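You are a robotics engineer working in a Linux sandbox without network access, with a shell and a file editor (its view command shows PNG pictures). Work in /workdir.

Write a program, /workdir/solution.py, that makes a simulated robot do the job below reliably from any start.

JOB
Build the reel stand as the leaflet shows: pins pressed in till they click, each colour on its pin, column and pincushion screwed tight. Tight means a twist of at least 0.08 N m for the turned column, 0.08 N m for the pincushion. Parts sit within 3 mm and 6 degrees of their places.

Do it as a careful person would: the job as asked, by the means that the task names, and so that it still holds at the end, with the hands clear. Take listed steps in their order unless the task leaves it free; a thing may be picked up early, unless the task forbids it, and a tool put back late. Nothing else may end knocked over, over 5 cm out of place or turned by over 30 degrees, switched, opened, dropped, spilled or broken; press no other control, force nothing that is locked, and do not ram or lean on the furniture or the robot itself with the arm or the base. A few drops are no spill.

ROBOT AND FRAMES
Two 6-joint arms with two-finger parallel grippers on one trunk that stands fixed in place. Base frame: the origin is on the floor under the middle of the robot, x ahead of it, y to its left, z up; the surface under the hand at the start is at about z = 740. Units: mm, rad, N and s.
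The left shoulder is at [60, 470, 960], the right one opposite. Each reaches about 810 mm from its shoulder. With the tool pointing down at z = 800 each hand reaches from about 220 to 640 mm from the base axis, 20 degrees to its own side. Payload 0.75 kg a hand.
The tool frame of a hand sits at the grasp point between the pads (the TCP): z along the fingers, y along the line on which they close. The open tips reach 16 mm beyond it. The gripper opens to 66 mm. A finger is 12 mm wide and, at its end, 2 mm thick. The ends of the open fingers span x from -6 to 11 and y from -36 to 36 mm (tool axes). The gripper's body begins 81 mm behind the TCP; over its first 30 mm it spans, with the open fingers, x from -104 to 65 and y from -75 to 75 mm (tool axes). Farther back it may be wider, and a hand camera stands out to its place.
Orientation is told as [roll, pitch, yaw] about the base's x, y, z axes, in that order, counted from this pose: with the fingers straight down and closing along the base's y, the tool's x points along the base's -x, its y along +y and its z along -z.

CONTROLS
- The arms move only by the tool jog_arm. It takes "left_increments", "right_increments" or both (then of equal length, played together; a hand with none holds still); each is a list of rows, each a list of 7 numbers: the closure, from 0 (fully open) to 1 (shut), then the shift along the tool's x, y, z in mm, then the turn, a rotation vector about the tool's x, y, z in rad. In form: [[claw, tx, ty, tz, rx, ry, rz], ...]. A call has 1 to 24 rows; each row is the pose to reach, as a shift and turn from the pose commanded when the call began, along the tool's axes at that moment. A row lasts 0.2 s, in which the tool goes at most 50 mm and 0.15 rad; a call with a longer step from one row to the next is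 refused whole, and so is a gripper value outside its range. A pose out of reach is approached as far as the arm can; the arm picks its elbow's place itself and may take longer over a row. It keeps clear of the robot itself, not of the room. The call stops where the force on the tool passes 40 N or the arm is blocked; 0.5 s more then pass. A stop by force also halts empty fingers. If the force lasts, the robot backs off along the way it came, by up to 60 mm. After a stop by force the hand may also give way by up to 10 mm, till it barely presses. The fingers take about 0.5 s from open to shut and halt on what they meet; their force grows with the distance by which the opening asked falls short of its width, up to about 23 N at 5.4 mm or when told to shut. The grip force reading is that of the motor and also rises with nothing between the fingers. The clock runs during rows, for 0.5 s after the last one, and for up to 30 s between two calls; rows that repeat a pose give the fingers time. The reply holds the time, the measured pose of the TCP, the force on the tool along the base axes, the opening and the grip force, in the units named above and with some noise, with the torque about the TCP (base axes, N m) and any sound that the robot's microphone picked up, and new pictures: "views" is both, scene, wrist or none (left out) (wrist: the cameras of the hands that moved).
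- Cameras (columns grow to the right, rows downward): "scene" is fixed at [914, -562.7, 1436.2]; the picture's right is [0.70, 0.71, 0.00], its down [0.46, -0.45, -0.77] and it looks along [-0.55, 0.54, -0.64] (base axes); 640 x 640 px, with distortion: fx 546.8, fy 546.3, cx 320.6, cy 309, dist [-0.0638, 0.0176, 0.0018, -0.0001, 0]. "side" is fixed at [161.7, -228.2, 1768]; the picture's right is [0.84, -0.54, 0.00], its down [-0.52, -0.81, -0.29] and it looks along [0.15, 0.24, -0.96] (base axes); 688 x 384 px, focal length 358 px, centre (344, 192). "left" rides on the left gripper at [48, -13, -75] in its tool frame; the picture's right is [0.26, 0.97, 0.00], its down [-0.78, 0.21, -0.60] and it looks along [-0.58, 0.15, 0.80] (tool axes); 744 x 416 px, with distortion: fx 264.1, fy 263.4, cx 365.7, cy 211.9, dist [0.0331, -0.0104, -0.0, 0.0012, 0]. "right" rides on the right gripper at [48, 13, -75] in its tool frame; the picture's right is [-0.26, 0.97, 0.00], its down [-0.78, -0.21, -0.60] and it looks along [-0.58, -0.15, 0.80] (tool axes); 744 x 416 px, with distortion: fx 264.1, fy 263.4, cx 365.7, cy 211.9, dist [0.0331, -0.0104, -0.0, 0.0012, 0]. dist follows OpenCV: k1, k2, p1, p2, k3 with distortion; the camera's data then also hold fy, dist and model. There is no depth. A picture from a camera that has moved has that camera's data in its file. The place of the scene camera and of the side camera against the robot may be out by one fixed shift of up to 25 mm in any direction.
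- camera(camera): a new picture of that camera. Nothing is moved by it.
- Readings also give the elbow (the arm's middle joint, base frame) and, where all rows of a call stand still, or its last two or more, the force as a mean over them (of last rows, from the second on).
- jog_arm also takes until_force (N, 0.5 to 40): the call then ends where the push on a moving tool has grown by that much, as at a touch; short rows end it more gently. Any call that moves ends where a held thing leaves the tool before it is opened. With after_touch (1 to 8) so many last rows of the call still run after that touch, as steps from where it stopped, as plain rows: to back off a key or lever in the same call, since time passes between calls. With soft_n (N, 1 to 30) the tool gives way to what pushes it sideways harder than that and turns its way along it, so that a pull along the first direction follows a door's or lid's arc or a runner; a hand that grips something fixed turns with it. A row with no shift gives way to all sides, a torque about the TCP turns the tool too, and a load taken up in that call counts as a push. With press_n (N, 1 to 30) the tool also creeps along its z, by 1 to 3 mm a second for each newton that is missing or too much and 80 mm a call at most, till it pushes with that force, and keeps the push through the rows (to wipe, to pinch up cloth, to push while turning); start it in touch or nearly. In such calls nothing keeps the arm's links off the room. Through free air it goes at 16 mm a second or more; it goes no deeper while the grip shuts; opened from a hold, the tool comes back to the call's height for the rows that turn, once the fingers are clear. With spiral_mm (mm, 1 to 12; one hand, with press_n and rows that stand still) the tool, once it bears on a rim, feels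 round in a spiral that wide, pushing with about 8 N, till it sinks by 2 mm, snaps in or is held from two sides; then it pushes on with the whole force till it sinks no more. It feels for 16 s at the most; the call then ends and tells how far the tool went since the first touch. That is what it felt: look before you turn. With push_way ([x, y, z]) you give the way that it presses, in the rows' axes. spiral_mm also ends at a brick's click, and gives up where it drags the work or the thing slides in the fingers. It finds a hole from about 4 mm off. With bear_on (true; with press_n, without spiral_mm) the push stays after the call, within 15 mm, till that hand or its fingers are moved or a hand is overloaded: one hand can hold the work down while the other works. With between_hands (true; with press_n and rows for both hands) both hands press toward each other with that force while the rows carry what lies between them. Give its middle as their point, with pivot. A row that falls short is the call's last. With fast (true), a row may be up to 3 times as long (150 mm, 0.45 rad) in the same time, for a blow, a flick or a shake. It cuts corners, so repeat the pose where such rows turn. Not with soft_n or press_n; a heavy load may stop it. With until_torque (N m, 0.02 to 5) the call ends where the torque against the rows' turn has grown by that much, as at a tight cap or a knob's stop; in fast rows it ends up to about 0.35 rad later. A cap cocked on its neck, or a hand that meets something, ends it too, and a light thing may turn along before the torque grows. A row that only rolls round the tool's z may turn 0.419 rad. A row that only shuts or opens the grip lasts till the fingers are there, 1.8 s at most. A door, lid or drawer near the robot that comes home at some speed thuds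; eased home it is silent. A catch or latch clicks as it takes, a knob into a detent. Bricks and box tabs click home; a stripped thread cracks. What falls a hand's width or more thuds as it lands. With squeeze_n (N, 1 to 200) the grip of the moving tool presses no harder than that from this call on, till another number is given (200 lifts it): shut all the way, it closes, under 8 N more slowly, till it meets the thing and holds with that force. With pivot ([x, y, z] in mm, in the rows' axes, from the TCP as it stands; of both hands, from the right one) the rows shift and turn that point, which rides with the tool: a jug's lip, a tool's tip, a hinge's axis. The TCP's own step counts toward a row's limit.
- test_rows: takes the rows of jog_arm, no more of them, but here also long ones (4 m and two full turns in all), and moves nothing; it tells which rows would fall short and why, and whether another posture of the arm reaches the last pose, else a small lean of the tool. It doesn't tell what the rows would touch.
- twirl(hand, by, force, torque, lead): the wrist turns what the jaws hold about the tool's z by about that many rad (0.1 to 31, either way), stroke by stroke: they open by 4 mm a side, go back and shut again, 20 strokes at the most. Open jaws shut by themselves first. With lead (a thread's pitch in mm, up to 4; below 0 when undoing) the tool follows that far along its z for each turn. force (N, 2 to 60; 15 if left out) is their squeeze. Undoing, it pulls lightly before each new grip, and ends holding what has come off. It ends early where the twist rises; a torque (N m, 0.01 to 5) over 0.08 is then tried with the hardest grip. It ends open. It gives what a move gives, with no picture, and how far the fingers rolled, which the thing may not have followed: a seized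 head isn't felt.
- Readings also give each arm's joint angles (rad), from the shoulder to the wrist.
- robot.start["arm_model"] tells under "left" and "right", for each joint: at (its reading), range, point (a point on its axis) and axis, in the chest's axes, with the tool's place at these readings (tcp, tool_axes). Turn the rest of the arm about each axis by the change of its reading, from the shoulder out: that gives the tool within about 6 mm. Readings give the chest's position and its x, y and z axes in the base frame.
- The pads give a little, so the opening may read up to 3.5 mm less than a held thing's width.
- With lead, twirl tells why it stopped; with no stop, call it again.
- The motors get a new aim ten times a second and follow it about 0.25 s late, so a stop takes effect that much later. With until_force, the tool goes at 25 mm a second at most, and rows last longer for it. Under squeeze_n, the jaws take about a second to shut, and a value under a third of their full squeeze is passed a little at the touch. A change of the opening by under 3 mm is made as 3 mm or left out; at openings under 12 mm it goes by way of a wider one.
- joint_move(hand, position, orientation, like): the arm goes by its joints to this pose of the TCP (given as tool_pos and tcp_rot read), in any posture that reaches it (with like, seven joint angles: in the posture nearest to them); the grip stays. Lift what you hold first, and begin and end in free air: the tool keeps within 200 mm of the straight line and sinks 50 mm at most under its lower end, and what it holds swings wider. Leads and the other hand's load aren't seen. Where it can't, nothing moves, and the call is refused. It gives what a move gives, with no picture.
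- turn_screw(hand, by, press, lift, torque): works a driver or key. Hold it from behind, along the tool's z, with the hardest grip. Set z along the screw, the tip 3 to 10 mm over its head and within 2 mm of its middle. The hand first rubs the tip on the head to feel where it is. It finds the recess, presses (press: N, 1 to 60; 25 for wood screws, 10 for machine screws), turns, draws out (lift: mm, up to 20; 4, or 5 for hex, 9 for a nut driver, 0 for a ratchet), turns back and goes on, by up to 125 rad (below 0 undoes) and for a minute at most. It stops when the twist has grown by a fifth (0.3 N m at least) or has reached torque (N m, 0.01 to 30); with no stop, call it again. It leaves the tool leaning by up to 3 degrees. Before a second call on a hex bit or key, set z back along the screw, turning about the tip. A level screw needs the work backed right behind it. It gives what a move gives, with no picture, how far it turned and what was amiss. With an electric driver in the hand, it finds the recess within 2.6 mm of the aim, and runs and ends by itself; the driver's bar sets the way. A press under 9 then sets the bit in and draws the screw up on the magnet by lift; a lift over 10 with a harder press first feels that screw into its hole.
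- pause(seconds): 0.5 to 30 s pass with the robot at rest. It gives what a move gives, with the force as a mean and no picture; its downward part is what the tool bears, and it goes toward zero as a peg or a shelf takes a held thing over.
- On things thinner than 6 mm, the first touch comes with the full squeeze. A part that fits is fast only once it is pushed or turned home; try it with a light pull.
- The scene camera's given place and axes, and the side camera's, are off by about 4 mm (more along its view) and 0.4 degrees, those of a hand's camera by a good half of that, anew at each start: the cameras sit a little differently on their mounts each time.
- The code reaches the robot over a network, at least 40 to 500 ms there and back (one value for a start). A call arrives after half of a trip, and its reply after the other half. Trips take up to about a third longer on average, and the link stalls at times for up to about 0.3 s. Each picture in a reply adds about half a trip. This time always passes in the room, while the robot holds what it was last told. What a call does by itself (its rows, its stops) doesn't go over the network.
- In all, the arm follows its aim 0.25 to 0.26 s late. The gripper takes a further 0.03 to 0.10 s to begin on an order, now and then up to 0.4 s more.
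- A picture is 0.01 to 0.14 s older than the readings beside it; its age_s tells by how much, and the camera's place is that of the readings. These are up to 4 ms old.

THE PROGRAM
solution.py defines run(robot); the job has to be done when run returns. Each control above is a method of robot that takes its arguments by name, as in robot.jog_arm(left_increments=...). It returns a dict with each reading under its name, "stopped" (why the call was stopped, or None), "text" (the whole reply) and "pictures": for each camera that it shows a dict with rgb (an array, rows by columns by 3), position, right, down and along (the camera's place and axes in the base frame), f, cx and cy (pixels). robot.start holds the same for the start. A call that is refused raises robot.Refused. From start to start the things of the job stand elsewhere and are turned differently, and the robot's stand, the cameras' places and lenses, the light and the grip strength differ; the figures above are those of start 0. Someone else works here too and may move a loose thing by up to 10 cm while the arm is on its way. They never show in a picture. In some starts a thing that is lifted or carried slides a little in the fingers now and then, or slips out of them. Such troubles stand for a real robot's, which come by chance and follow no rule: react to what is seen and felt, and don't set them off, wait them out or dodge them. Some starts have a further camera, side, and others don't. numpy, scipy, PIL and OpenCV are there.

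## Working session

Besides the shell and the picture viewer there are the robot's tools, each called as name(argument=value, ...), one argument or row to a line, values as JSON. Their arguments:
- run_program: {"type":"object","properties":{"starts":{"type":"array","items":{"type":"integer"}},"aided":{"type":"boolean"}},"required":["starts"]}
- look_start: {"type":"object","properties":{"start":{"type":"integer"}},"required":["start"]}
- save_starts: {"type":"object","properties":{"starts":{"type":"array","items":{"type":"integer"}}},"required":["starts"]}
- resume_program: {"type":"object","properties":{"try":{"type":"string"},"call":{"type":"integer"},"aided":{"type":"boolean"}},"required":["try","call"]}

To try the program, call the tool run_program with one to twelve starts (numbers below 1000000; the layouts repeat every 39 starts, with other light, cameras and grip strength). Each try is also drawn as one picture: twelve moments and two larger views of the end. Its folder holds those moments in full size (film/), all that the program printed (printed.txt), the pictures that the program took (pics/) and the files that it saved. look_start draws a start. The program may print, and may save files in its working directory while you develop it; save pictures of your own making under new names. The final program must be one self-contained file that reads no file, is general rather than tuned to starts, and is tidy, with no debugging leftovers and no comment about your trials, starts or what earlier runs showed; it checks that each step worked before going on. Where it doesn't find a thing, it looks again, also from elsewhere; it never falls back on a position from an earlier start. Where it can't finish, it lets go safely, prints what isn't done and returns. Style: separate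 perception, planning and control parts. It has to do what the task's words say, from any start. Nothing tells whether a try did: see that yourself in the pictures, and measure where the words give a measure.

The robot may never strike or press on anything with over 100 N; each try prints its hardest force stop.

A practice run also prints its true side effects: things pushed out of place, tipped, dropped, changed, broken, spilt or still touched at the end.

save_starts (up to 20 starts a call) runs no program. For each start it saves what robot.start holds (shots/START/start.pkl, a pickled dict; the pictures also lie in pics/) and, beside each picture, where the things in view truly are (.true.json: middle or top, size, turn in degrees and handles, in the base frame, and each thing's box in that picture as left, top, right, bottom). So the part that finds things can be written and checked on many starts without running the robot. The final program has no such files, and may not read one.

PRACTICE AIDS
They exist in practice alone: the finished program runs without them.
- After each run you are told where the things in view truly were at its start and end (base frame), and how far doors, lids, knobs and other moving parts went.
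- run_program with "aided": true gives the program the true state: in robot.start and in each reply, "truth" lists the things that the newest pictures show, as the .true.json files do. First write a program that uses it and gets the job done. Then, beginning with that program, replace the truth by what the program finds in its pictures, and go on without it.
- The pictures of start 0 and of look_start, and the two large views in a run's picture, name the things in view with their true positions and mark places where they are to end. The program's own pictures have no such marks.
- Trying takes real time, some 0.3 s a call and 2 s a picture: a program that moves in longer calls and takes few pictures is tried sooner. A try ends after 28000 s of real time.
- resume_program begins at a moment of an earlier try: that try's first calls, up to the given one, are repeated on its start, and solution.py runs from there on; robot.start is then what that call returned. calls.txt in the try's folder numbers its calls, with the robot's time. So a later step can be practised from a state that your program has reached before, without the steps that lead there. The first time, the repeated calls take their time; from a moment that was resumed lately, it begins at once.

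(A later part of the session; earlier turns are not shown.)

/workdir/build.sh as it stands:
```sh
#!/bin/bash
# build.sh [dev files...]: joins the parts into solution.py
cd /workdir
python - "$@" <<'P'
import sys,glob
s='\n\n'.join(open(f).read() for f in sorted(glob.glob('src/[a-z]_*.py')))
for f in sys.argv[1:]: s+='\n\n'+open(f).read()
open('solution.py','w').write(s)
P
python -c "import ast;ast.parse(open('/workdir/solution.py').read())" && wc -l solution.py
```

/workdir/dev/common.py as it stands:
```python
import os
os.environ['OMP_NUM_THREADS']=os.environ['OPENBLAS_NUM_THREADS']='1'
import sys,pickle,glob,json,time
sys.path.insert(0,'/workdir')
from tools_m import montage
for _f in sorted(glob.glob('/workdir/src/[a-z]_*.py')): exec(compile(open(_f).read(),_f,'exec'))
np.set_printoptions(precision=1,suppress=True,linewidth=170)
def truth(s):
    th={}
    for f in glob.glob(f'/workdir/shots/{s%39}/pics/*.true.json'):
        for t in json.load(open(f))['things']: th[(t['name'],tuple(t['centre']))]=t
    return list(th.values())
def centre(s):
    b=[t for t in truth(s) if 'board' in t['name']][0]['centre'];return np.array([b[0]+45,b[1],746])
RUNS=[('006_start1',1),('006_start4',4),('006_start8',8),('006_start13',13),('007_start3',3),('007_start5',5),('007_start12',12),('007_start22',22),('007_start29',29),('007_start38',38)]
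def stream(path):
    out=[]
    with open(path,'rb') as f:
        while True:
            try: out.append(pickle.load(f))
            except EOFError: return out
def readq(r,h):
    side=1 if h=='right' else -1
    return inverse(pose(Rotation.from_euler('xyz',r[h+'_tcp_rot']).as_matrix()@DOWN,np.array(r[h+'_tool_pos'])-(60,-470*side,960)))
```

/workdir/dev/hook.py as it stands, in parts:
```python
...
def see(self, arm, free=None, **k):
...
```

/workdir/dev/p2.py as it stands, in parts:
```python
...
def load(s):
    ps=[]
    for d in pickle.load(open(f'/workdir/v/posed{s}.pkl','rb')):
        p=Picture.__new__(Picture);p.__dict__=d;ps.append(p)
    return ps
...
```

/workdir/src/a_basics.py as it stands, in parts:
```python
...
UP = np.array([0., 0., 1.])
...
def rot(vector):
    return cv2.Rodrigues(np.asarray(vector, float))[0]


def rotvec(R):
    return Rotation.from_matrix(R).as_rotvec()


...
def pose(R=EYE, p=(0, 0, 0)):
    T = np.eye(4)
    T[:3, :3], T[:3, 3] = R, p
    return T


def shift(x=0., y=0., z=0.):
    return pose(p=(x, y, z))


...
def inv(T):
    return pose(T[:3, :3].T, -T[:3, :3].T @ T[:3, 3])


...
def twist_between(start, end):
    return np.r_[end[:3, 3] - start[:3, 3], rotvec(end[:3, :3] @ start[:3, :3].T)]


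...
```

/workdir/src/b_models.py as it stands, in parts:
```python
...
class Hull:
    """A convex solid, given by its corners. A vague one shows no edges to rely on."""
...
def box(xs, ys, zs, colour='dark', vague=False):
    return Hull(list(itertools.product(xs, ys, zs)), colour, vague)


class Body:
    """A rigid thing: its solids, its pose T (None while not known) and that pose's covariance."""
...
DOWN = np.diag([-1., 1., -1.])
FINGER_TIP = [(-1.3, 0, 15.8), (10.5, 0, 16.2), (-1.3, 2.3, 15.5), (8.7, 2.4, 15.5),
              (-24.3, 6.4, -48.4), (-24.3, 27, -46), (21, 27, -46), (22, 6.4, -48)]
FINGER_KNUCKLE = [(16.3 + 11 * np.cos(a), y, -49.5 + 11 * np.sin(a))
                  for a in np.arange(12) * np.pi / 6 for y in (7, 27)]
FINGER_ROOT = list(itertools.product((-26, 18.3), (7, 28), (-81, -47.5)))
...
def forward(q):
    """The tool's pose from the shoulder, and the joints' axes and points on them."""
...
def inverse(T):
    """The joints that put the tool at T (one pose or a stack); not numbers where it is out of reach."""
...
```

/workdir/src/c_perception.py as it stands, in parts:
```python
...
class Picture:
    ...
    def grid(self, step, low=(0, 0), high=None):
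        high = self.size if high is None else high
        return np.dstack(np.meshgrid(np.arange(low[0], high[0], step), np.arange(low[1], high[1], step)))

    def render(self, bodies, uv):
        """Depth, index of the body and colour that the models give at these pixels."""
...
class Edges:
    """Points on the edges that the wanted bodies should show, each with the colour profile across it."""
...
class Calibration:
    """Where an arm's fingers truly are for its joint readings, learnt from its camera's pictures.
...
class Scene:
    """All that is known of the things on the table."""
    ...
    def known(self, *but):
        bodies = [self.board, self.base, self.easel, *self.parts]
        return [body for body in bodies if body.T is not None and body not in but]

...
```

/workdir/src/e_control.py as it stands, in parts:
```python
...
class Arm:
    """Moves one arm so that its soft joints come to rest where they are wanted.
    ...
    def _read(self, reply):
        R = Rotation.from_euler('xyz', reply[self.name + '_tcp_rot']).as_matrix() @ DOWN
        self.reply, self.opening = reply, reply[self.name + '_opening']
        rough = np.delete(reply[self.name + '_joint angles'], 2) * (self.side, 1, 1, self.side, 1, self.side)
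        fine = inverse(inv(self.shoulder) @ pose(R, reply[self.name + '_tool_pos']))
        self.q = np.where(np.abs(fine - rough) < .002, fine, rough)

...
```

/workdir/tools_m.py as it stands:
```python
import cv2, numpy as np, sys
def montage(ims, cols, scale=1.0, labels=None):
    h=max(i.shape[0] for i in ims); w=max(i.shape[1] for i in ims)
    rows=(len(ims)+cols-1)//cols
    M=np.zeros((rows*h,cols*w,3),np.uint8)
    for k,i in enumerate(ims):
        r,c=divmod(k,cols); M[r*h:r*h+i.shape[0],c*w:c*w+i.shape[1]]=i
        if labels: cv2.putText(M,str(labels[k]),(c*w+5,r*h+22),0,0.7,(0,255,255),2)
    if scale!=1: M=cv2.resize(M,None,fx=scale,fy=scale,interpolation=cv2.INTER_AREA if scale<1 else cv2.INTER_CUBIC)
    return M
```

View /workdir/v/a.png

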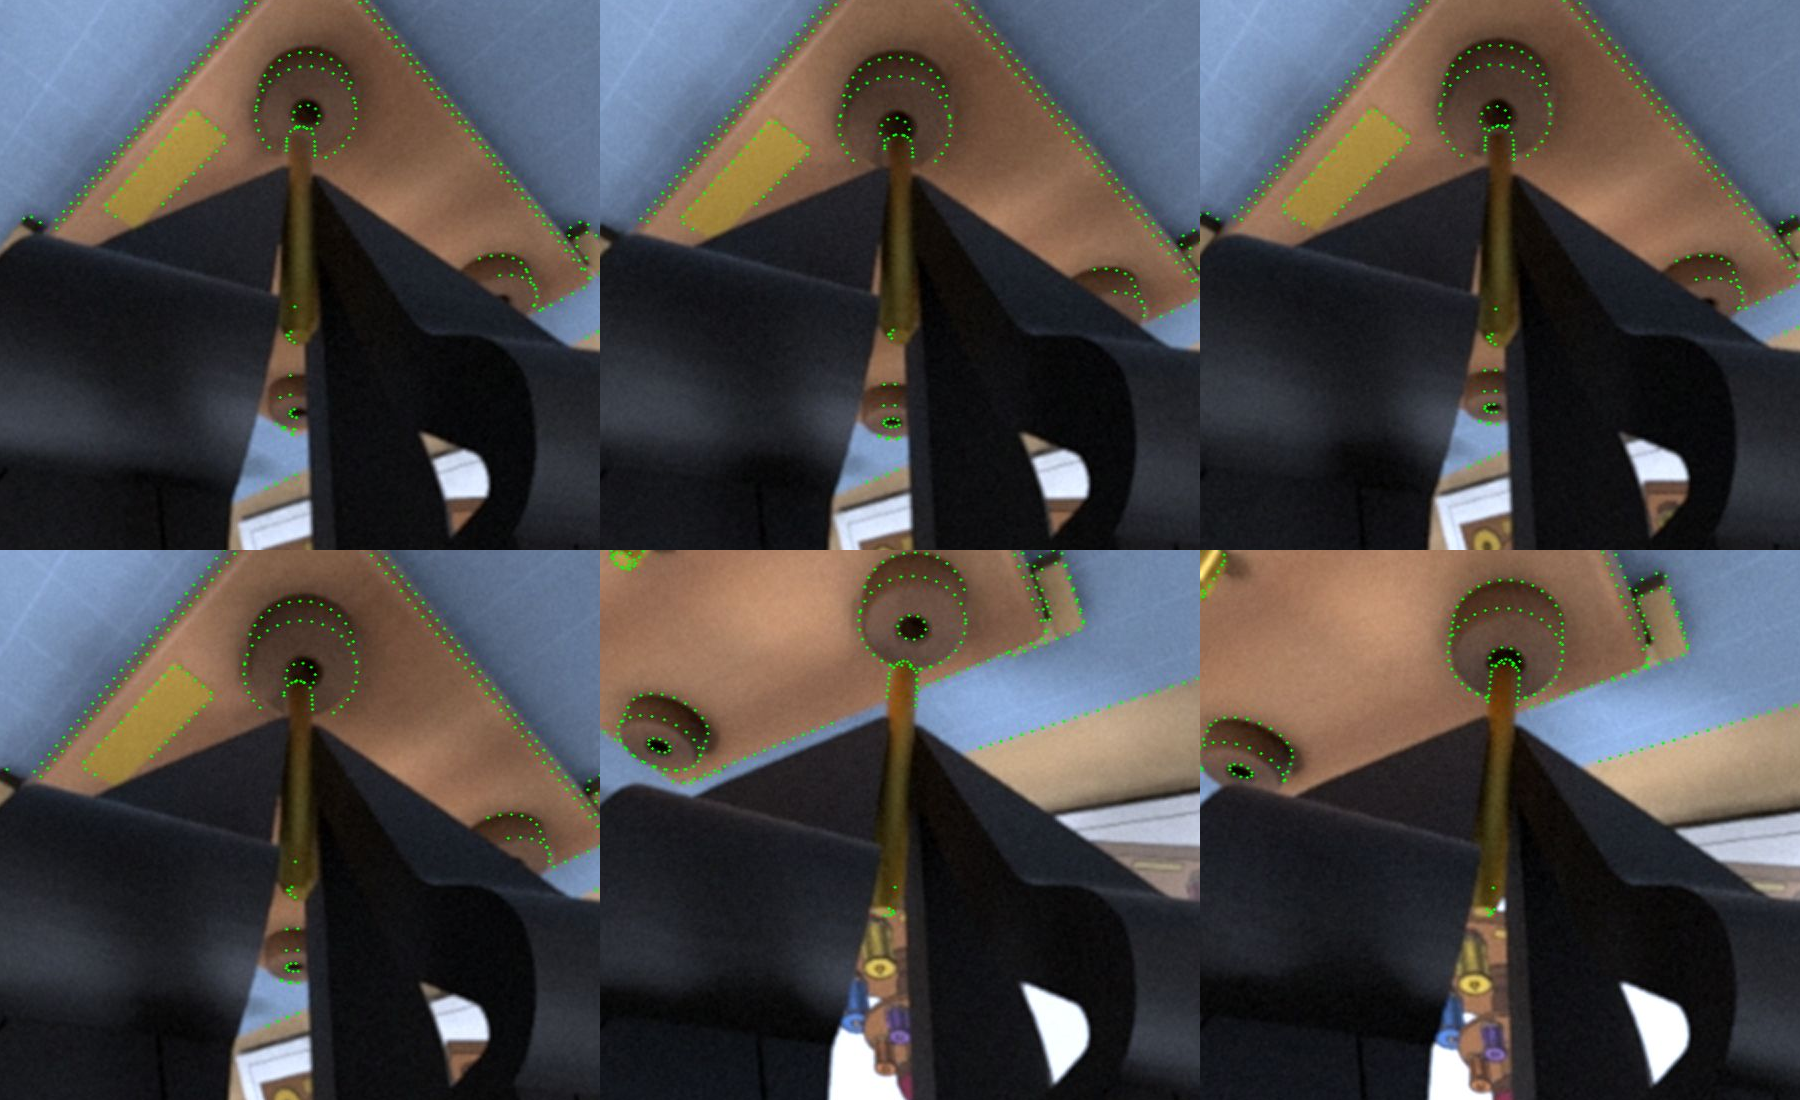

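```bash
cd /workdir; cat > dev/x3.py <<'E'
def experiment(robot):
    arms = [Arm(robot, n, shift(493, -90, 746)) for n in ('left', 'right')]
    Q = [inverse(pose(rot(UP * -.6) @ rot((0, -.1, 0)) @ DOWN, (400, -400, -90))), inverse(pose(rot(UP * .5) @ rot((0, -.4, 0)) @ DOWN, (520, 200, -90)))]
    T0 = [forward(q)[0] for q in Q]
    out = open('data.pkl', 'wb')
    def jm(z):
        for a, T in zip(arms, T0):
            a.command = shift(z=z) @ T; T = a.shoulder @ a.command
            r = robot.joint_move(hand=a.name, position=T[:3, 3].tolist(), orientation=Rotation.from_matrix(T[:3, :3] @ DOWN).as_euler('xyz').tolist())
        for a in arms: a._read(r)
    def jog(zs, **k):
        for a, T in zip(arms, T0):
            S = [inv(a.command) @ shift(z=z) @ T for z in zs]; a.command = shift(z=zs[-1]) @ T
            k[a.name + '_increments'] = [np.r_[0, s[:3, 3], rotvec(s[:3, :3])].tolist() for s in S]
        r = robot.jog_arm(**k)
        for a in arms: a._read(r)
    def note(tag):
        pickle.dump((tag, [a.q - q for a, q in zip(arms, Q)], [rot(UP * q[0]).T @ (forward(a.q)[0] - T)[:3, 3] for a, q, T in zip(arms, Q, T0)]), out); out.flush()
    jm(40); jm(0)
    for k in range(7):
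        jog([30, 40]); jog([25, 15, 8, 3, 0]); note('two calls')
        jog([30, 40, 25, 15, 8, 3, 0]); note('one call')
        jog([18, 22, 31, 8, 4, 1.6, 0]); note('dip')
        jog([-.05]); note('dip, tiny')
        jog([-.1] * 3); note('dip, tiny, tiny3')
        jog([18, 22, 31, 8, 4, 1.6, 1.2, .9, .6, .3, 0]); note('dip+tail')
        jog([18, 22, 31, 8, 4, 1.6, 0, 0, 0, 0]); note('dip+still')
        jog([25, 40, 40, 30, 22, 18, 14, 12, 10, 8, 6, 4, 2, 0]); note('long')
        jog([25, 40, 25, 12, 6]); jog([4, 2, 0]); note('pause, 3 rows')
        jog([25, 40, 25, 12, 6]); jog([0]); note('pause, 1 row')
        jog([30, 40]); jm(0); note('jm')
        jm(-.05); note('jm, tiny')
E
./build.sh dev/hook.py dev/x3.py
```

```text
1558 solution.py
```

run_program(
  starts=[12,51,90],
  aided=true,
)

```text
start 12: the program ran to its end; ended at 212 s after 130 calls; force stops 0; side effects: none; picture: runs/014_start12/film.png
truly, at the start (base frame, mm): large reel middle [436.0, 181.0, 767.0], turned -174.0 degrees; large reel middle [388.0, 322.0, 767.0], turned 78.0 degrees; large reel middle [286.0, 353.0, 764.0], turned 64.0 degrees; large reel middle [272.0, 247.0, 767.0], turned 90.0 degrees; small reel middle [399.0, -350.0, 760.0], turned -165.0 degrees; small reel middle [387.0, -286.0, 760.0], turned -78.0 degrees; small reel middle [282.0, 63.0, 760.0], turned 109.0 degrees; upper tier middle [544.0, -348.0, 765.0], turned -78.0 degrees; silver thimble middle [269.0, 117.0, 757.0], turned -88.0 degrees; reel pin middle [493.0, 275.0, 774.0], turned -90.0 degrees; reel pin middle [493.0, 220.0, 774.0], turned -90.0 degrees; reel pin middle [493.0, 165.0, 774.0], turned -90.0 degrees; reel pin middle [493.0, 110.0, 774.0], turned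 -90.0 degrees; turned column middle [498.0, -180.0, 807.0], turned -90.0 degrees; pincushion middle [335.0, 128.0, 766.0], turned -175.0 degrees; stand parts board middle [398.0, -40.0, 749.0], turned -90.0 degrees
truly, at the end (base frame, mm): large reel middle [436.0, 181.0, 767.0], turned -174.0 degrees; large reel middle [388.0, 322.0, 767.0], turned 78.0 degrees; large reel middle [286.0, 353.0, 764.0], turned 64.0 degrees; large reel middle [272.0, 247.0, 767.0], turned 90.0 degrees; small reel middle [399.0, -350.0, 760.0], turned -165.0 degrees; small reel middle [387.0, -286.0, 760.0], turned -78.0 degrees; small reel middle [282.0, 63.0, 760.0], turned 109.0 degrees; upper tier middle [544.0, -348.0, 765.0], turned -78.0 degrees; silver thimble middle [269.0, 117.0, 757.0], turned -88.0 degrees; reel pin middle [493.0, 275.0, 774.0], turned -90.0 degrees; reel pin middle [493.0, 220.0, 774.0], turned -90.0 degrees; reel pin middle [493.0, 165.0, 774.0], turned -90.0 degrees; reel pin middle [493.0, 110.0, 774.0], turned -90.0 degrees; turned column middle [498.0, -180.0, 807.0], turned -90.0 degrees; pincushion middle [335.0, 128.0, 766.0], turned -175.0 degrees; stand foot middle [443.0, -40.0, 760.0], turned -90.0 degrees

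start 51: the program ran to its end; ended at 207 s after 130 calls; force stops 0; side effects: none; picture: runs/014_start51/film.png
truly, at the start (base frame, mm): large reel middle [436.0, 181.0, 767.0], turned -174.0 degrees; large reel middle [388.0, 322.0, 767.0], turned 78.0 degrees; large reel middle [286.0, 353.0, 764.0], turned 64.0 degrees; large reel middle [272.0, 247.0, 767.0], turned 90.0 degrees; small reel middle [399.0, -350.0, 760.0], turned -165.0 degrees; small reel middle [387.0, -286.0, 760.0], turned -78.0 degrees; small reel middle [282.0, 63.0, 760.0], turned 109.0 degrees; upper tier middle [544.0, -348.0, 765.0], turned -78.0 degrees; silver thimble middle [269.0, 117.0, 757.0], turned -88.0 degrees; reel pin middle [493.0, 275.0, 774.0], turned -90.0 degrees; reel pin middle [493.0, 220.0, 774.0], turned -90.0 degrees; reel pin middle [493.0, 165.0, 774.0], turned -90.0 degrees; reel pin middle [493.0, 110.0, 774.0], turned -90.0 degrees; turned column middle [498.0, -180.0, 807.0], turned -90.0 degrees; pincushion middle [335.0, 128.0, 766.0], turned -175.0 degrees; stand parts board middle [398.0, -40.0, 749.0], turned -90.0 degrees
truly, at the end (base frame, mm): large reel middle [436.0, 181.0, 767.0], turned -174.0 degrees; large reel middle [388.0, 322.0, 767.0], turned 78.0 degrees; large reel middle [286.0, 353.0, 764.0], turned 64.0 degrees; large reel middle [272.0, 247.0, 767.0], turned 90.0 degrees; small reel middle [399.0, -350.0, 760.0], turned -165.0 degrees; small reel middle [387.0, -286.0, 760.0], turned -78.0 degrees; small reel middle [282.0, 63.0, 760.0], turned 109.0 degrees; upper tier middle [544.0, -348.0, 765.0], turned -78.0 degrees; silver thimble middle [269.0, 117.0, 757.0], turned -88.0 degrees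; reel pin middle [493.0, 275.0, 774.0], turned -90.0 degrees; reel pin middle [493.0, 220.0, 774.0], turned -90.0 degrees; reel pin middle [493.0, 165.0, 774.0], turned -90.0 degrees; reel pin middle [493.0, 110.0, 774.0], turned -90.0 degrees; turned column middle [498.0, -180.0, 807.0], turned -90.0 degrees; pincushion middle [335.0, 128.0, 766.0], turned -175.0 degrees; stand foot middle [443.0, -40.0, 760.0], turned -90.0 degrees

start 90: the program ran to its end; ended at 200 s after 130 calls; force stops 0; side effects: none; picture: runs/014_start90/film.png
truly, at the start (base frame, mm): large reel middle [436.0, 181.0, 767.0], turned -174.0 degrees; large reel middle [388.0, 322.0, 767.0], turned 78.0 degrees; large reel middle [286.0, 353.0, 764.0], turned 64.0 degrees; large reel middle [272.0, 247.0, 767.0], turned 90.0 degrees; small reel middle [399.0, -350.0, 760.0], turned -165.0 degrees; small reel middle [387.0, -286.0, 760.0], turned -78.0 degrees; small reel middle [282.0, 63.0, 760.0], turned 109.0 degrees; upper tier middle [544.0, -348.0, 765.0], turned -78.0 degrees; silver thimble middle [269.0, 117.0, 757.0], turned -88.0 degrees; reel pin middle [493.0, 275.0, 774.0], turned -90.0 degrees; reel pin middle [493.0, 220.0, 774.0], turned -90.0 degrees; reel pin middle [493.0, 165.0, 774.0], turned -90.0 degrees; reel pin middle [493.0, 110.0, 774.0], turned -90.0 degrees; turned column middle [498.0, -180.0, 807.0], turned -90.0 degrees; pincushion middle [335.0, 128.0, 766.0], turned -175.0 degrees; stand parts board middle [398.0, -40.0, 749.0], turned -90.0 degrees
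truly, at the end (base frame, mm): large reel middle [436.0, 181.0, 767.0], turned -174.0 degrees; large reel middle [388.0, 322.0, 767.0], turned 78.0 degrees; large reel middle [286.0, 353.0, 764.0], turned 64.0 degrees; large reel middle [272.0, 247.0, 767.0], turned 90.0 degrees; small reel middle [399.0, -350.0, 760.0], turned -165.0 degrees; small reel middle [387.0, -286.0, 760.0], turned -78.0 degrees; small reel middle [282.0, 63.0, 760.0], turned 109.0 degrees; upper tier middle [544.0, -348.0, 765.0], turned -78.0 degrees; silver thimble middle [269.0, 117.0, 757.0], turned -88.0 degrees; reel pin middle [493.0, 275.0, 774.0], turned -90.0 degrees; reel pin middle [493.0, 220.0, 774.0], turned -90.0 degrees; reel pin middle [493.0, 165.0, 774.0], turned -90.0 degrees; reel pin middle [493.0, 110.0, 774.0], turned -90.0 degrees; turned column middle [498.0, -180.0, 807.0], turned -90.0 degrees; pincushion middle [335.0, 128.0, 766.0], turned -175.0 degrees; stand foot middle [443.0, -40.0, 760.0], turned -90.0 degrees
```

```bash
cd /workdir; cat > dev/g4.py <<'E'
exec(open('/workdir/dev/common.py').read())
runs=sorted(glob.glob(f'/workdir/runs/{sys.argv[1]}_*'))
D=[stream(r+'/data.pkl') for r in runs]
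tags=list(dict.fromkeys(d[0] for d in D[0]))
np.set_printoptions(precision=2)
for a in (0,1):
  for tag in tags:
    e=[np.array([d[1][a] for d in L if d[0]==tag])*1e3 for L in D]; c=[np.array([d[2][a] for d in L if d[0]==tag]) for L in D]
    print(a,tag.ljust(17),'mean',np.mean([x.mean(0) for x in e],0).round(1),'sd',np.sqrt(np.mean([x.var(0,ddof=1) for x in e],0)).round(1),'cart',np.mean([x.mean(0) for x in c],0).round(1),np.sqrt(np.mean([x.var(0,ddof=1) for x in c],0)),[round(x[:,0].std(ddof=1),1) for x in c])
for d in D[0][:36]: print(d[0].ljust(17),(d[1][0]*1e3).round(1),d[2][0],(d[1][1]*1e3).round(1),d[2][1])
E
python dev/g4.py 014
```

```text
0 two calls         mean [ 0.5 10.8  0.3 -0.5  5.1  0.3] sd [1.1 1.7 3.2 0.7 2.2 1.3] cart [-2.1  0.2 -6.3] [0.55 0.52 0.79] [np.float64(0.6), np.float64(0.3), np.float64(0.6)]
0 one call          mean [ 0.6 10.7  2.  -0.8  4.6  0.4] sd [0.9 1.8 5.4 0.8 3.6 1.3] cart [-2.5  0.2 -6.8] [0.83 0.51 1.31] [np.float64(0.5), np.float64(0.5), np.float64(1.2)]
0 dip               mean [ 0.4 11.5  2.3 -0.4  3.6  0.5] sd [1.  1.9 4.7 0.7 3.  1.3] cart [-2.4  0.1 -7.3] [0.74 0.51 1.24] [np.float64(0.6), np.float64(0.3), np.float64(1.1)]
0 dip, tiny         mean [ 0.5 12.3  3.3 -0.6  3.4  0.6] sd [1.  1.7 5.  0.7 3.2 1.2] cart [-2.7  0.2 -8.1] [0.7  0.48 1.32] [np.float64(0.6), np.float64(0.4), np.float64(1.0)]
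0 dip, tiny, tiny3  mean [ 0.4 12.4  3.8 -0.5  2.8  0.7] sd [1.  1.9 5.4 0.7 2.8 1.3] cart [-2.7  0.2 -8.3] [0.86 0.49 1.42] [np.float64(0.5), np.float64(0.3), np.float64(1.4)]
0 dip+tail          mean [ 0.4 12.7  3.7 -0.5  3.8  0.8] sd [0.8 1.6 4.2 0.8 2.5 1.3] cart [-3.   0.1 -8.4] [0.71 0.41 1.05] [np.float64(0.6), np.float64(0.2), np.float64(1.0)]
0 dip+still         mean [ 0.5 12.6  2.2 -0.7  3.9  1. ] sd [0.8 1.7 3.2 0.6 2.  1.2] cart [-2.5  0.2 -7.9] [0.65 0.39 1.29] [np.float64(0.5), np.float64(0.7), np.float64(0.7)]
0 long              mean [ 0.5 10.8  2.8 -0.7  4.2  1. ] sd [0.8 1.8 3.6 0.8 2.4 1.2] cart [-2.6  0.1 -7.1] [0.54 0.37 1.32] [np.float64(0.4), np.float64(0.4), np.float64(0.8)]
0 pause, 3 rows     mean [ 0.5 10.3  2.2 -0.8  4.2  0.8] sd [0.8 2.2 3.8 0.6 1.8 1.2] cart [-2.4  0.1 -6.5] [0.65 0.37 0.95] [np.float64(0.6), np.float64(0.4), np.float64(0.9)]
0 pause, 1 row      mean [ 0.3 10.4  2.9 -0.7  4.1  0.9] sd [0.6 1.5 3.8 0.7 2.4 1. ] cart [-2.5  0.1 -6.8] [0.63 0.31 1.31] [np.float64(0.7), np.float64(0.3), np.float64(0.7)]
0 jm                mean [ 0.3 10.7  2.7 -0.5  3.6  1. ] sd [0.6 1.5 2.2 0.5 1.4 0.9] cart [-2.4  0.1 -7. ] [0.35 0.27 0.71] [np.float64(0.3), np.float64(0.1), np.float64(0.5)]
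0 jm, tiny          mean [ 0.3 11.3  3.3 -0.5  4.1  0.8] sd [0.4 1.4 2.3 0.5 1.6 0.9] cart [-2.7  0.1 -7.5] [0.41 0.26 0.6 ] [np.float64(0.3), np.float64(0.5), np.float64(0.3)]
1 two calls         mean [-0.6  8.8 -0.4 -1.   6.6  3.2] sd [0.9 1.5 2.6 1.1 1.6 1.6] cart [-1.9 -0.4 -5.2] [0.47 0.4  0.56] [np.float64(0.5), np.float64(0.2), np.float64(0.6)]
1 one call          mean [-0.5  8.3  0.2 -0.9  6.   2.4] sd [0.8 1.5 2.1 1.6 1.9 1.6] cart [-1.9 -0.3 -5.2] [0.45 0.45 0.57] [np.float64(0.6), np.float64(0.3), np.float64(0.4)]
1 dip               mean [-0.6  8.4  0.5 -1.   5.5  2. ] sd [0.7 1.2 2.1 1.6 2.  1.4] cart [-1.9 -0.4 -5.3] [0.5  0.38 0.57] [np.float64(0.5), np.float64(0.4), np.float64(0.6)]
1 dip, tiny         mean [-0.8  8.7  1.3 -0.8  5.3  1.9] sd [0.7 1.1 2.5 1.4 2.1 2. ] cart [-2.2 -0.5 -5.7] [0.46 0.38 0.63] [np.float64(0.5), np.float64(0.3), np.float64(0.5)]
1 dip, tiny, tiny3  mean [-0.6  9.   1.6 -0.9  5.4  2.1] sd [0.7 1.2 2.2 1.1 2.1 1.6] cart [-2.3 -0.4 -6. ] [0.42 0.37 0.63] [np.float64(0.3), np.float64(0.3), np.float64(0.6)]
1 dip+tail          mean [-0.5  8.5  1.4 -1.3  5.5  2. ] sd [0.7 1.3 2.3 1.2 1.5 1.4] cart [-2.3 -0.4 -5.6] [0.52 0.45 0.68] [np.float64(0.5), np.float64(0.5), np.float64(0.6)]
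1 dip+still         mean [-0.7  8.6  0.6 -1.2  5.8  2.1] sd [0.6 2.  2.7 1.4 1.8 0.9] cart [-2.1 -0.5 -5.4] [0.65 0.28 0.99] [np.float64(0.7), np.float64(0.6), np.float64(0.6)]
1 long              mean [-0.6  8.5 -0.6 -1.   7.   3.2] sd [0.6 0.9 1.8 0.9 1.6 1.3] cart [-1.9 -0.4 -5. ] [0.4  0.36 0.49] [np.float64(0.6), np.float64(0.3), np.float64(0.3)]
1 pause, 3 rows     mean [-0.8  7.9  0.8 -0.7  6.   2.6] sd [0.4 1.3 2.2 1.  1.6 1.2] cart [-2.1 -0.4 -5.1] [0.53 0.2  0.54] [np.float64(0.5), np.float64(0.3), np.float64(0.7)]
1 pause, 1 row      mean [-0.8  8.3 -0.6 -0.8  7.1  2.9] sd [0.6 1.5 1.8 1.3 1.7 2. ] cart [-1.9 -0.5 -4.9] [0.32 0.23 0.57] [np.float64(0.3), np.float64(0.2), np.float64(0.4)]
1 jm                mean [-0.8  8.3 -0.6 -1.3  7.8  3. ] sd [0.6 0.8 1.4 1.  1.2 1. ] cart [-2.  -0.5 -5. ] [0.39 0.36 0.39] [np.float64(0.4), np.float64(0.4), np.float64(0.4)]
1 jm, tiny          mean [-0.8  9.1  1.2 -0.9  5.8  3.3] sd [0.5 0.8 1.8 1.  0.9 1.3] cart [-2.3 -0.5 -5.9] [0.48 0.27 0.48] [np.float64(0.3), np.float64(0.7), np.float64(0.3)]
two calls         [-1.7 10.9 -1.2  0.2  5.1  0.5] [-1.7  -0.9  -5.87] [ 1.7 11.1 -3.6 -3.4  7.6  6.8] [-1.35  0.61 -5.55]
one call          [-1.3  9.8 -1.2 -0.8  5.1  1.1] [-1.6  -0.9  -5.26] [ 1.7  8.3  0.2 -1.9  7.6  5.6] [-2.26  0.77 -5.26]
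dip               [-1.8 10.4  6.9  0.5  1.2  2.3] [-3.03 -0.91 -8.  ] [ 1.4  8.  -0.6 -0.5  4.   2.3] [-1.3   0.75 -4.54]
dip, tiny         [-1.6 10.4  5.8  0.5  0.1  2.3] [-2.53 -0.84 -7.64] [ 1.3  8.3 -0.6 -1.   5.6  2.7] [-1.63  0.67 -4.82]
dip, tiny, tiny3  [-1.1 11.   8.8  0.4 -1.4  0.8] [-3.1  -0.55 -8.9 ] [ 1.3  8.   1.4 -0.9  4.3  2.4] [-2.    0.64 -5.28]
dip+tail          [-1.4 11.7  3.7  0.4  3.   0.6] [-2.67 -0.69 -7.8 ] [ 1.2 11.1 -0.6 -0.6  7.4  3. ] [-2.23  0.69 -6.53]
dip+still         [-0.6 12.1  6.9 -1.5  3.2  1.9] [-3.59 -0.63 -9.  ] [ 1.3  6.3 -0.6 -3.9  7.6  3. ] [-1.83  0.32 -3.89]
long              [-0.7  8.5 -1.2 -0.7  7.1  2.3] [-1.88 -0.54 -4.56] [ 0.5  7.4 -0.6 -0.6  7.6  2.5] [-1.92  0.29 -4.49]
pause, 3 rows     [-0.7  9.   2.8 -0.1  4.1  2.3] [-2.38 -0.41 -6.  ] [ 0.3  6.   1.4 -0.7  9.6  4.4] [-2.78  0.21 -4.54]
pause, 1 row      [-0.6 11.  -0.2 -1.   4.4  0.9] [-1.83 -0.55 -6.2 ] [ 0.5  8.3  1.  -2.3  6.6  3. ] [-2.33  0.06 -5.5 ]
jm                [-0.8 10.7  1.2 -0.2  4.4  0.5] [-2.18 -0.48 -6.5 ] [ 0.8  7.3 -0.6 -1.9  5.8  4.7] [-1.59  0.29 -4.32]
jm, tiny          [-0.7 10.3  0.8 -0.2  5.1  0.5] [-2.18 -0.41 -6.14] [ 0.4 10.3  2.8 -0.5  5.   3.2] [-2.8   0.23 -7.1 ]
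two calls         [ 0.5 10.4 -1.2 -2.1  5.1  1.3] [-1.66 -0.12 -5.58] [ 0.2  6.1 -0.6 -0.7  7.6  5.2] [-1.79  0.13 -3.79]
one call          [-0.4 10.8  0.8  0.8  7.1  0.6] [-2.62 -0.05 -6.43] [ 0.3  8.5 -3.6  0.2  9.6  2.8] [-1.44  0.31 -4.22]
dip               [ 0.1 13.6 -2.2 -1.   5.1  0.6] [-1.71 -0.12 -7.1 ] [ 0.7  6.3 -0.6 -2.8  7.6  3. ] [-1.83  0.1  -3.91]
dip, tiny         [-0.2 12.8 -1.3 -1.3  4.6  1.4] [-1.76 -0.33 -6.9 ] [-0.3  7.8  2.3 -2.6  6.1  2.1] [-2.6  -0.44 -5.63]
dip, tiny, tiny3  [-0.9 12.8 -0.3  0.9  4.   2.3] [-1.9  -0.33 -7.2 ] [-0.2  7.9  1.4 -2.6  7.6  2.1] [-2.59 -0.34 -5.45]
dip+tail          [-0.7 13.8  2.   0.1  4.6  2.3] [-2.75 -0.34 -8.5 ] [-0.3  8.4 -0.3 -2.6  9.6  1.9] [-2.46 -0.4  -5.28]
dip+still         [-0.2 12.3 -2.2 -0.1  7.1  2.3] [-1.97 -0.12 -6.36] [-0.4  7.6 -0.6 -2.6  7.6  1.5] [-1.93 -0.49 -4.62]
long              [-0.2 13.3  1.4 -0.5  3.6  2.3] [-2.32 -0.2  -8.  ] [ 0.2  9.4 -0.9 -1.1  9.6  2.8] [-2.39  0.08 -5.65]
pause, 3 rows     [ 0.1 13.9 -2.2 -1.4  5.1  0.8] [-1.74 -0.19 -7.26] [-0.4 10.4 -1.7 -1.7  7.6  2.6] [-1.85 -0.34 -5.77]
pause, 1 row      [ 0.1 13.6  6.4 -1.   2.3  0.5] [-3.46 -0.13 -9.72] [-0.   8.1 -0.6 -2.4  5.6  5. ] [-1.61 -0.25 -4.74]
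jm                [-0.9 11.   2.3  0.7  4.1  2.3] [-2.46 -0.34 -7.  ] [ 0.9  9.3 -2.6 -3.3  9.1  5. ] [-1.75  0.17 -5.  ]
jm, tiny          [-0.8 11.7  2.6  0.5  4.1  2.3] [-2.61 -0.34 -7.5 ] [ 0.5  9.9  0.  -2.8  5.9  6.9] [-2.04 -0.04 -6.  ]
two calls         [-0.1  9.2  3.6 -0.6  5.4  1.2] [-2.89 -0.2  -6.4 ] [-0.6  9.8 -1.6 -1.5  7.8  6. ] [-1.86 -0.43 -5.5 ]
one call          [ 0.4 10.9 -2.5 -1.   6.7  0.9] [-1.69  0.02 -5.5 ] [ 0.   6.1  2.  -2.6  7.2  2.6] [-2.53 -0.24 -4.63]
dip               [-0.3 13.1 -1.2  0.9  5.1  2.3] [-1.92  0.02 -7.12] [-0.3  8.  -0.6  0.9  7.6  0.6] [-1.96  0.05 -4.83]
dip, tiny         [ 0.7 13.3  4.8 -0.8  4.1  1. ] [-3.34  0.23 -9.05] [-0.2  9.   2.7 -0.3  6.6  2.6] [-2.9  -0.05 -6.4 ]
dip, tiny, tiny3  [ 0.7 12.9  2.8 -0.8  4.1  1. ] [-2.77  0.23 -8.21] [-0.6  9.2  2.6 -0.1  6.4  1.9] [-2.87 -0.27 -6.5 ]
dip+tail          [ 0.8 13.9  2.1 -1.2  5.2  1.3] [-2.89  0.22 -8.6 ] [-0.3 11.1 -3.6 -2.3  9.6  1. ] [-1.69 -0.35 -5.68]
dip+still         [ 0.8 13.1  2.8 -0.8  4.1  1.1] [-2.79  0.3  -8.32] [-0.5  6.9  1.4 -0.5  7.6  2.4] [-2.49 -0.26 -4.9 ]
long              [ 1.2 10.1  3.5 -2.3  2.3  2. ] [-2.33  0.23 -6.8 ] [-0.6  8.3 -3.6 -1.4  9.6  4.2] [-1.42 -0.37 -4.13]
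pause, 3 rows     [ 0.3 10.2  5.1 -0.6  5.1  0.7] [-3.33  0.09 -7.43] [-1.   9.1 -1.6  0.6  7.6  2.1] [-1.74 -0.34 -5.08]
pause, 1 row      [-0.1 10.5  6.   0.5  4.1  2.3] [-3.39  0.02 -7.83] [-1.1  8.  -1.6 -2.6  7.6  2.1] [-1.64 -0.89 -4.47]
jm                [ 0.9 10.9  0.1 -1.4  5.   2.5] [-2.04  0.23 -6.3 ] [-1.  10.  -3.  -2.6  9.3  2.9] [-1.69 -0.81 -5.23]
jm, tiny          [ 0.1 10.8  2.4 -0.3  5.1  1.4] [-2.67  0.02 -6.93] [-1.  10.7 -1.8 -2.6  7.3  2.7] [-1.78 -0.8  -5.93]
```

```bash
cd /workdir; cat > dev/g5.py <<'E'
exec(open('/workdir/dev/common.py').read())
np.set_printoptions(precision=2)
for run in ('014_start12','013_start90'):
  L=stream(f'/workdir/runs/{run}/calls.pkl')
  for h,side in (('left',-1),('right',1)):
    R=[];F=[]
    for n,name,k,r in L:
        T=pose(Rotation.from_euler('xyz',r[h+'_tcp_rot']).as_matrix()@DOWN,np.array(r[h+'_tool_pos'])-(60,-470*side,960))
        rough=np.delete(r[h+'_joint angles'],2)*(side,1,1,side,1,side)
        R.append(twist_between(forward(rough)[0],T)*(1,1,1,1e3,1e3,1e3));F.append((inverse(T)-rough)*1e3)
    print(run,h,np.mean(R,0),np.std(R,0),np.mean(F,0),np.std(F,0))
print(L[5][3]['text'])
print(L[5][3]['left_tool_pos'],L[5][3]['left_joint angles'],L[5][3]['chest position'])
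E
python dev/g5.py; python - <<'E'
import pickle
d=pickle.load(open('/workdir/shots/12/start.pkl','rb'));print(d['arm_model']['left'],d['chest position'],d['chest axes'])
E
```

```text
014_start12 left [ 0.11  0.01  0.03 -0.31 -0.87  1.69] [0.24 0.23 0.41 0.95 0.96 0.64] [-0.03 -0.41  0.72  0.56 -1.11 -1.87] [0.52 0.89 1.41 0.73 1.35 0.71]
014_start12 right [ 0.19 -0.31 -0.05  0.74 -0.5  -1.38] [0.28 0.31 0.38 0.91 1.1  0.8 ] [-0.73 -0.07  0.51  0.49 -1.18  0.35] [0.68 0.82 1.13 1.31 1.25 1.43]
013_start90 left [ 0.13 -0.06  0.03 -0.71 -0.5   1.  ] [0.28 0.29 0.32 0.99 0.97 1.01] [ 0.05 -0.21  0.36  0.01 -1.06 -0.93] [0.66 0.82 1.32 1.06 1.34 1.18]
013_start90 right [ 0.03 -0.01 -0.04  0.76 -1.14 -1.44] [0.14 0.14 0.2  0.77 0.99 0.92] [-0.47 -0.69  0.77  0.57 -1.31  0.85] [0.71 0.78 0.55 0.73 0.64 1.02]
time: 19.8
left_tool_pos: [345.4, 284.5, 886.5]
left_tcp_rot: [-0.039, 0.079, -0.71]
left_contact_force: [2.2, -2.2, -2.1]
left_ft_torque: [0.03, -0.05, -0.05]
left_opening: 66.0
left_grasp_force: 0.0
left_joint angles: [0.562, 0.152, 0.0, 1.99, 0.03, 1.084, -0.162]
left_elbow: [148.0, 414.2, 1246.9]
right_tool_pos: [320.3, -429.3, 999.9]
right_tcp_rot: [-0.002, 0.0, 0.003]
right_contact_force: [1.6, -0.1, 0.3]
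right_ft_torque: [-0.01, 0.02, -0.06]
right_opening: 66.0
right_grasp_force: 0.1
right_joint angles: [0.157, -0.291, 0.0, 2.08, -0.002, 1.354, 0.154]
right_elbow: [31.0, -475.0, 1264.0]
left joints allow a turn about the tool's z of: [2.793, -3.142]
chest position: [-0.1, 0.0, 959.9]
chest axes: [[1.0, 0.0, 0.0], [0.0, 1.0, 0.0], [0.0, 0.0, 1.0]]
[345.4, 284.5, 886.5] [0.562, 0.152, 0.0, 1.99, 0.03, 1.084, -0.162] [-0.1, 0.0, 959.9]
{'at': [0.29147, 0.06161, 0.0, 1.55334, -0.00105, 1.54776, 0.2913], 'range': [[-3.05433, 3.05433], [-1.81514, 1.22173], [0.0, 0.0], [0.03491, 3.10669], [-3.05433, 3.05433], [-1.8326, 2.19911], [-3.05433, 3.05433]], 'point': [[60.0, 470.0, -48.0], [60.0, 470.0, 0.0], [60.0, 470.0, 0.0], [134.6, 447.6, 295.8], [326.0, 390.2, 286.9], [421.7, 361.5, 282.5], [419.6, 362.2, 177.8]], 'axis': [[0.0, 0.0, -1.0], [0.2873, 0.9578, 0.0], [0.0, 0.0, 0.0], [0.2873, 0.9578, 0.0], [-0.9569, 0.2871, 0.0442], [0.2874, 0.9578, 0.001], [0.02, -0.0071, 0.9998]], 'slides': [False, False, False, False, False, False, False], 'tcp': [417.8, 362.9, 82.8], 'tool_axes': [[-0.9998, -0.0007, 0.0192], [-0.0005, 1.0, 0.0071], [-0.0192, 0.0071, -0.9998]]} [0.1, -0.1, 960.0] [[1.0, 0.0004, 0.0], [-0.0004, 1.0, 0.0], [0.0, 0.0, 1.0]]
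```

```bash
cd /workdir; python - <<'E'
s=open('src/e_control.py').read()
s=s.replace("self.q = np.where(np.abs(fine - rough) < .002, fine, rough)","self.q = fine if np.abs(fine - rough).max() < .02 else rough")
open('src/e_control.py','w').write(s)
E
ls runs/013_start12/pics | head -30 | tr '\n' ' '; ls runs/013_start12/see | tr '\n' ' '
cat > dev/replay.py <<'E'
exec(open('/workdir/dev/common.py').read())
class Mock(Arm):
    def __init__(s): pass
def load_see(run,n):
    run=f'/workdir/runs/{run}'
    d=pickle.load(open(f'{run}/see/{n:04d}.pkl','rb')); sc=Scene()
    by={x.name:x for x in [sc.base,sc.easel]+sc.parts}
    for k,(T,cov) in d['poses'].items(): by[k].T,by[k].cov=T,cov
    a=Mock(); a.calibration=Calibration.__new__(Calibration); a.calibration.__dict__=d['cal']
    a.q,a.opening,a.name,a.in_hand,a.load=d['q'],d['opening'],d['name'],d['in_hand'],by.get(d['load'])
    calls={c[0]:c[3] for c in stream(run+'/calls.pkl')} if run not in CALLS else CALLS[run]; CALLS[run]=calls
    if n in calls: a.q=readq(calls[n],a.name); a.truth=calls[n].get('truth')
    f=d.get('file') or [f for f in sorted(glob.glob(f'{run}/pics/*_{a.name}.json')) if np.allclose(json.load(open(f))['position'],d['shot']['position'],atol=.06)][0].replace('.json','.png')
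    a.reply=dict(pictures={a.name:dict(d['shot'],rgb=cv2.imread(f)[...,::-1].copy())})
    return sc,a,{by[k]:c for k,c in d['free'].items()}
CALLS={}
def sees(run): return sorted(int(f[-8:-4]) for f in glob.glob(f'/workdir/runs/{run}/see/*.pkl'))
def overlay(picture,bodies,z=2,box=None,gain=1.3,dots=True,**k):
    im=cv2.resize(np.clip(picture.rgb*gain,0,255).astype(np.uint8)[...,::-1],None,fx=z,fy=z,interpolation=cv2.INTER_CUBIC)
    if dots:
        for u,v in Edges(picture,bodies,**k).uv: cv2.circle(im,(int((z*u+(z-1)/2)*16),int((z*v+(z-1)/2)*16)),14,(0,255,0),-1,cv2.LINE_AA,4)
    return im if box is None else im[box[1]*z:box[3]*z,box[0]*z:box[2]*z]
def rendered(picture,bodies,z,box,gain=1.3):
    uv=picture.grid(1/z,box[:2],box[2:]); return np.clip(picture.render(bodies,uv)[2][...,::-1]*gain,0,255).astype(np.uint8)
E
cat > dev/s1.py <<'E'
exec(open('/workdir/dev/replay.py').read())
rows=[]
for run,n in (('013_start12',18),('013_start12',20),('013_start12',63),('013_start12',65),('013_start90',18),('013_start51',20),('013_start12',15)):
    sc,a,free=load_see(run,n); p,r=sc.see(a,free); box=(335,110,405,260)
    hand=Body('f',[Hull(np.add(c,(0,(a.opening)/2,0))*(1,s,1)) for c in (FINGER_TIP,FINGER_KNUCKLE,FINGER_ROOT) for s in (1,-1)],p.T@inv(a.calibration.mount))
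    rows.append(np.vstack([overlay(p,sc.known(),4,box,1.8,False),rendered(p,sc.known()+[hand],4,box,1.8)]))
cv2.imwrite('/workdir/v/a.png',np.hstack(rows))
E
python dev/s1.py
```

```text
000_left.json 000_left.png 000_right.json 000_right.png 000_scene.json 000_scene.png 000_side.json 000_side.png 003_left.json 003_left.png 005_left.json 005_left.png 006_left.json 006_left.png 008_left.json 008_left.png 011_right.json 011_right.png 012_right.json 012_right.png 014_right.json 014_right.png 015_right.json 015_right.png 019_left.json 019_left.png 020_left.json 020_left.png 022_left.json 022_left.png 0003.jpg 0003.pkl 0004.jpg 0004.pkl 0005.jpg 0005.pkl 0006.jpg 0006.pkl 0008.jpg 0008.pkl 0009.jpg 0009.pkl 0010.jpg 0010.pkl 0011.jpg 0011.pkl 0013.jpg 0013.pkl 0014.jpg 0014.pkl 0015.jpg 0015.pkl 0018.jpg 0018.pkl 0019.jpg 0019.pkl 0020.jpg 0020.pkl 0026.jpg 0026.pkl 0027.jpg 0027.pkl 0028.jpg 0028.pkl 0034.jpg 0034.pkl 0035.jpg 0035.pkl 0036.jpg 0036.pkl 0040.jpg 0040.pkl 0046.jpg 0046.pkl 0049.jpg 0049.pkl 0052.jpg 0052.pkl 0053.jpg 0053.pkl 0057.jpg 0057.pkl 0058.jpg 0058.pkl 0059.jpg 0059.pkl 0060.jpg 0060.pkl 0063.jpg 0063.pkl 0064.jpg 0064.pkl 0065.jpg 0065.pkl 0070.jpg 0070.pkl 0076.jpg 0076.pkl 0079.jpg 0079.pkl 0082.jpg 0082.pkl 0083.jpg 0083.pkl 0094.jpg 0094.pkl Traceback (most recent call last):
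  File "/workdir/dev/s1.py", line 4, in <module>
    sc,a,free=load_see(run,n); p,r=sc.see(a,free); box=(335,110,405,260)
              ~~~~~~~~^^^^^^^
  File "<string>", line 6, in load_see
  File "/workdir/src/c_perception.py", line 517, in __init__
    self.board, self.base, self.easel = make_board(), make_base(), make_easel()
                                        ~~~~~~~~~~^^
  File "/workdir/src/b_models.py", line 184, in make_board
    solids = [box(MAT_X, MAT_Y, (-MAT_THICKNESS, 0), 'mat'),
              ~~~^^^^^^^^^^^^^^^^^^^^^^^^^^^^^^^^^^^^^^^^^^
TypeError: 'tuple' object is not callable
```

View /workdir/v/a.png

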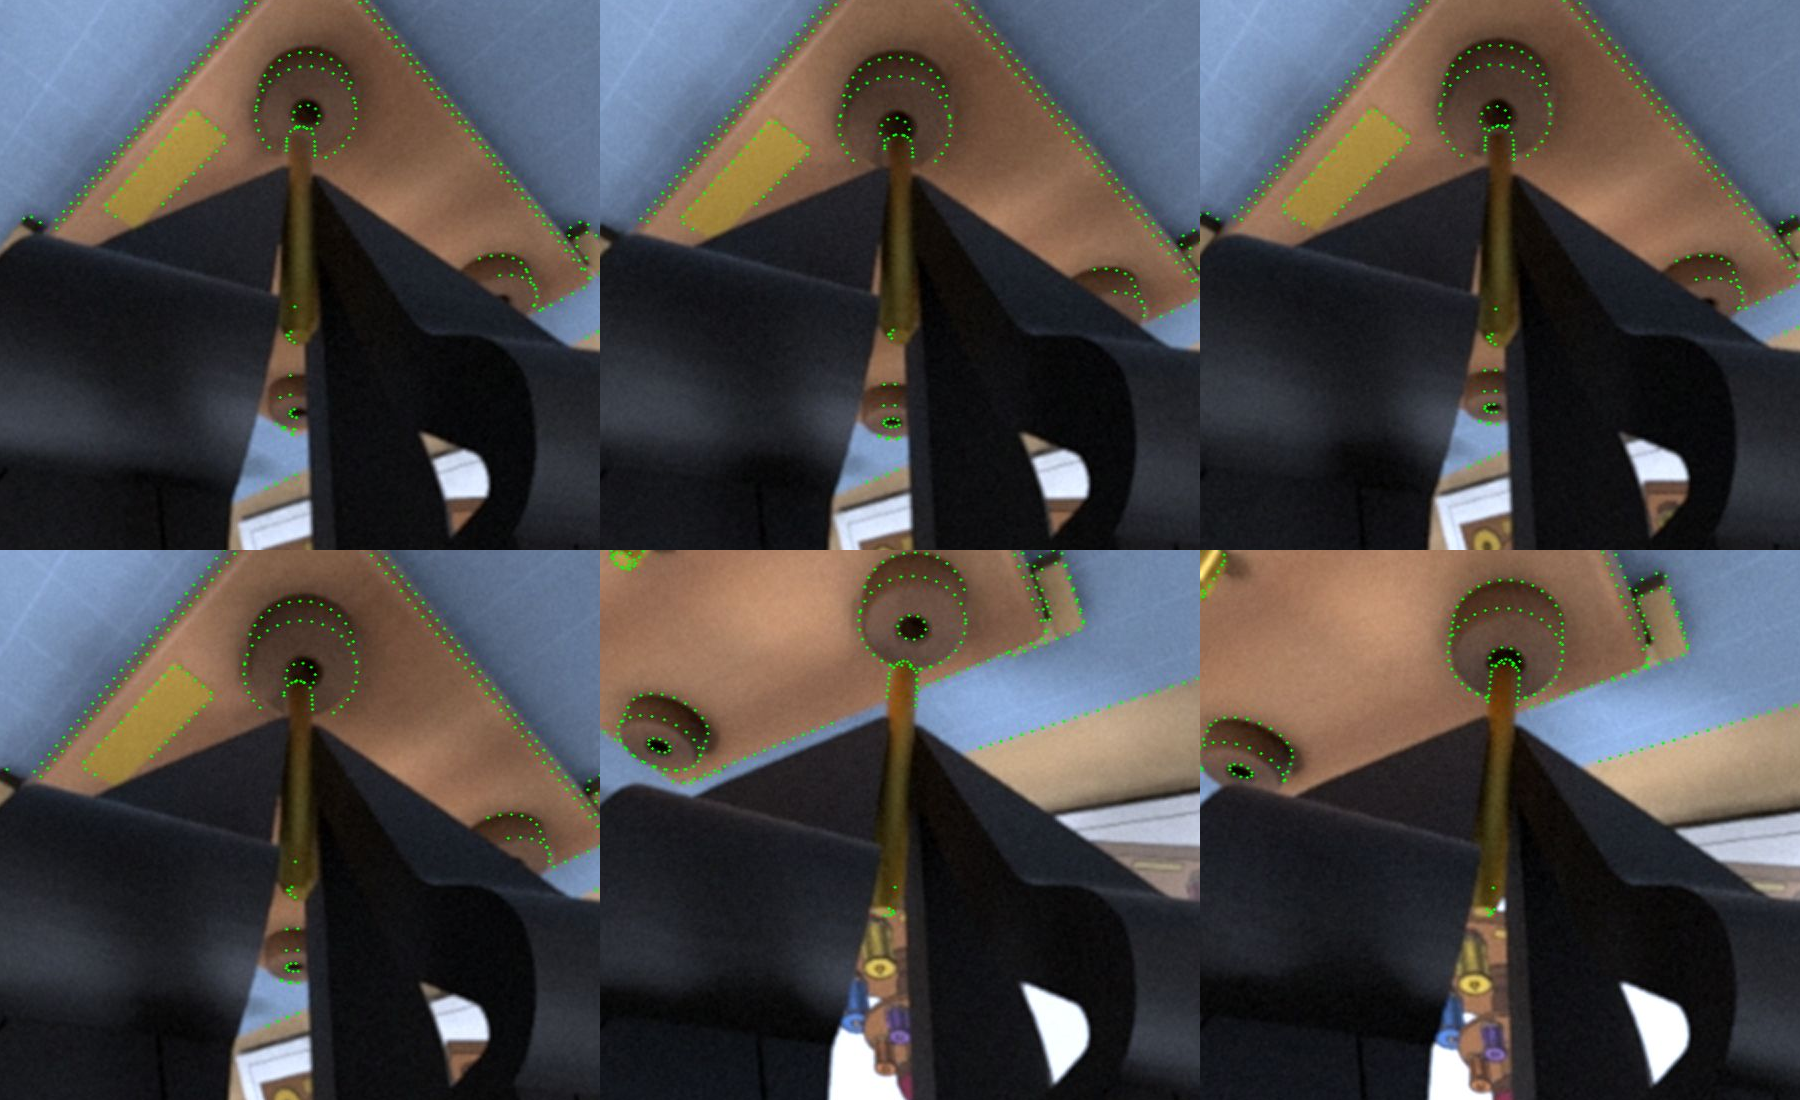

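```bash
cd /workdir; sed -i 's/box=(335,110,405,260)/bx=(335,110,405,260)/; s/,4,box,1.8/,4,bx,1.8/g' dev/s1.py; python dev/s1.py && echo ok
```

```text
ok
```

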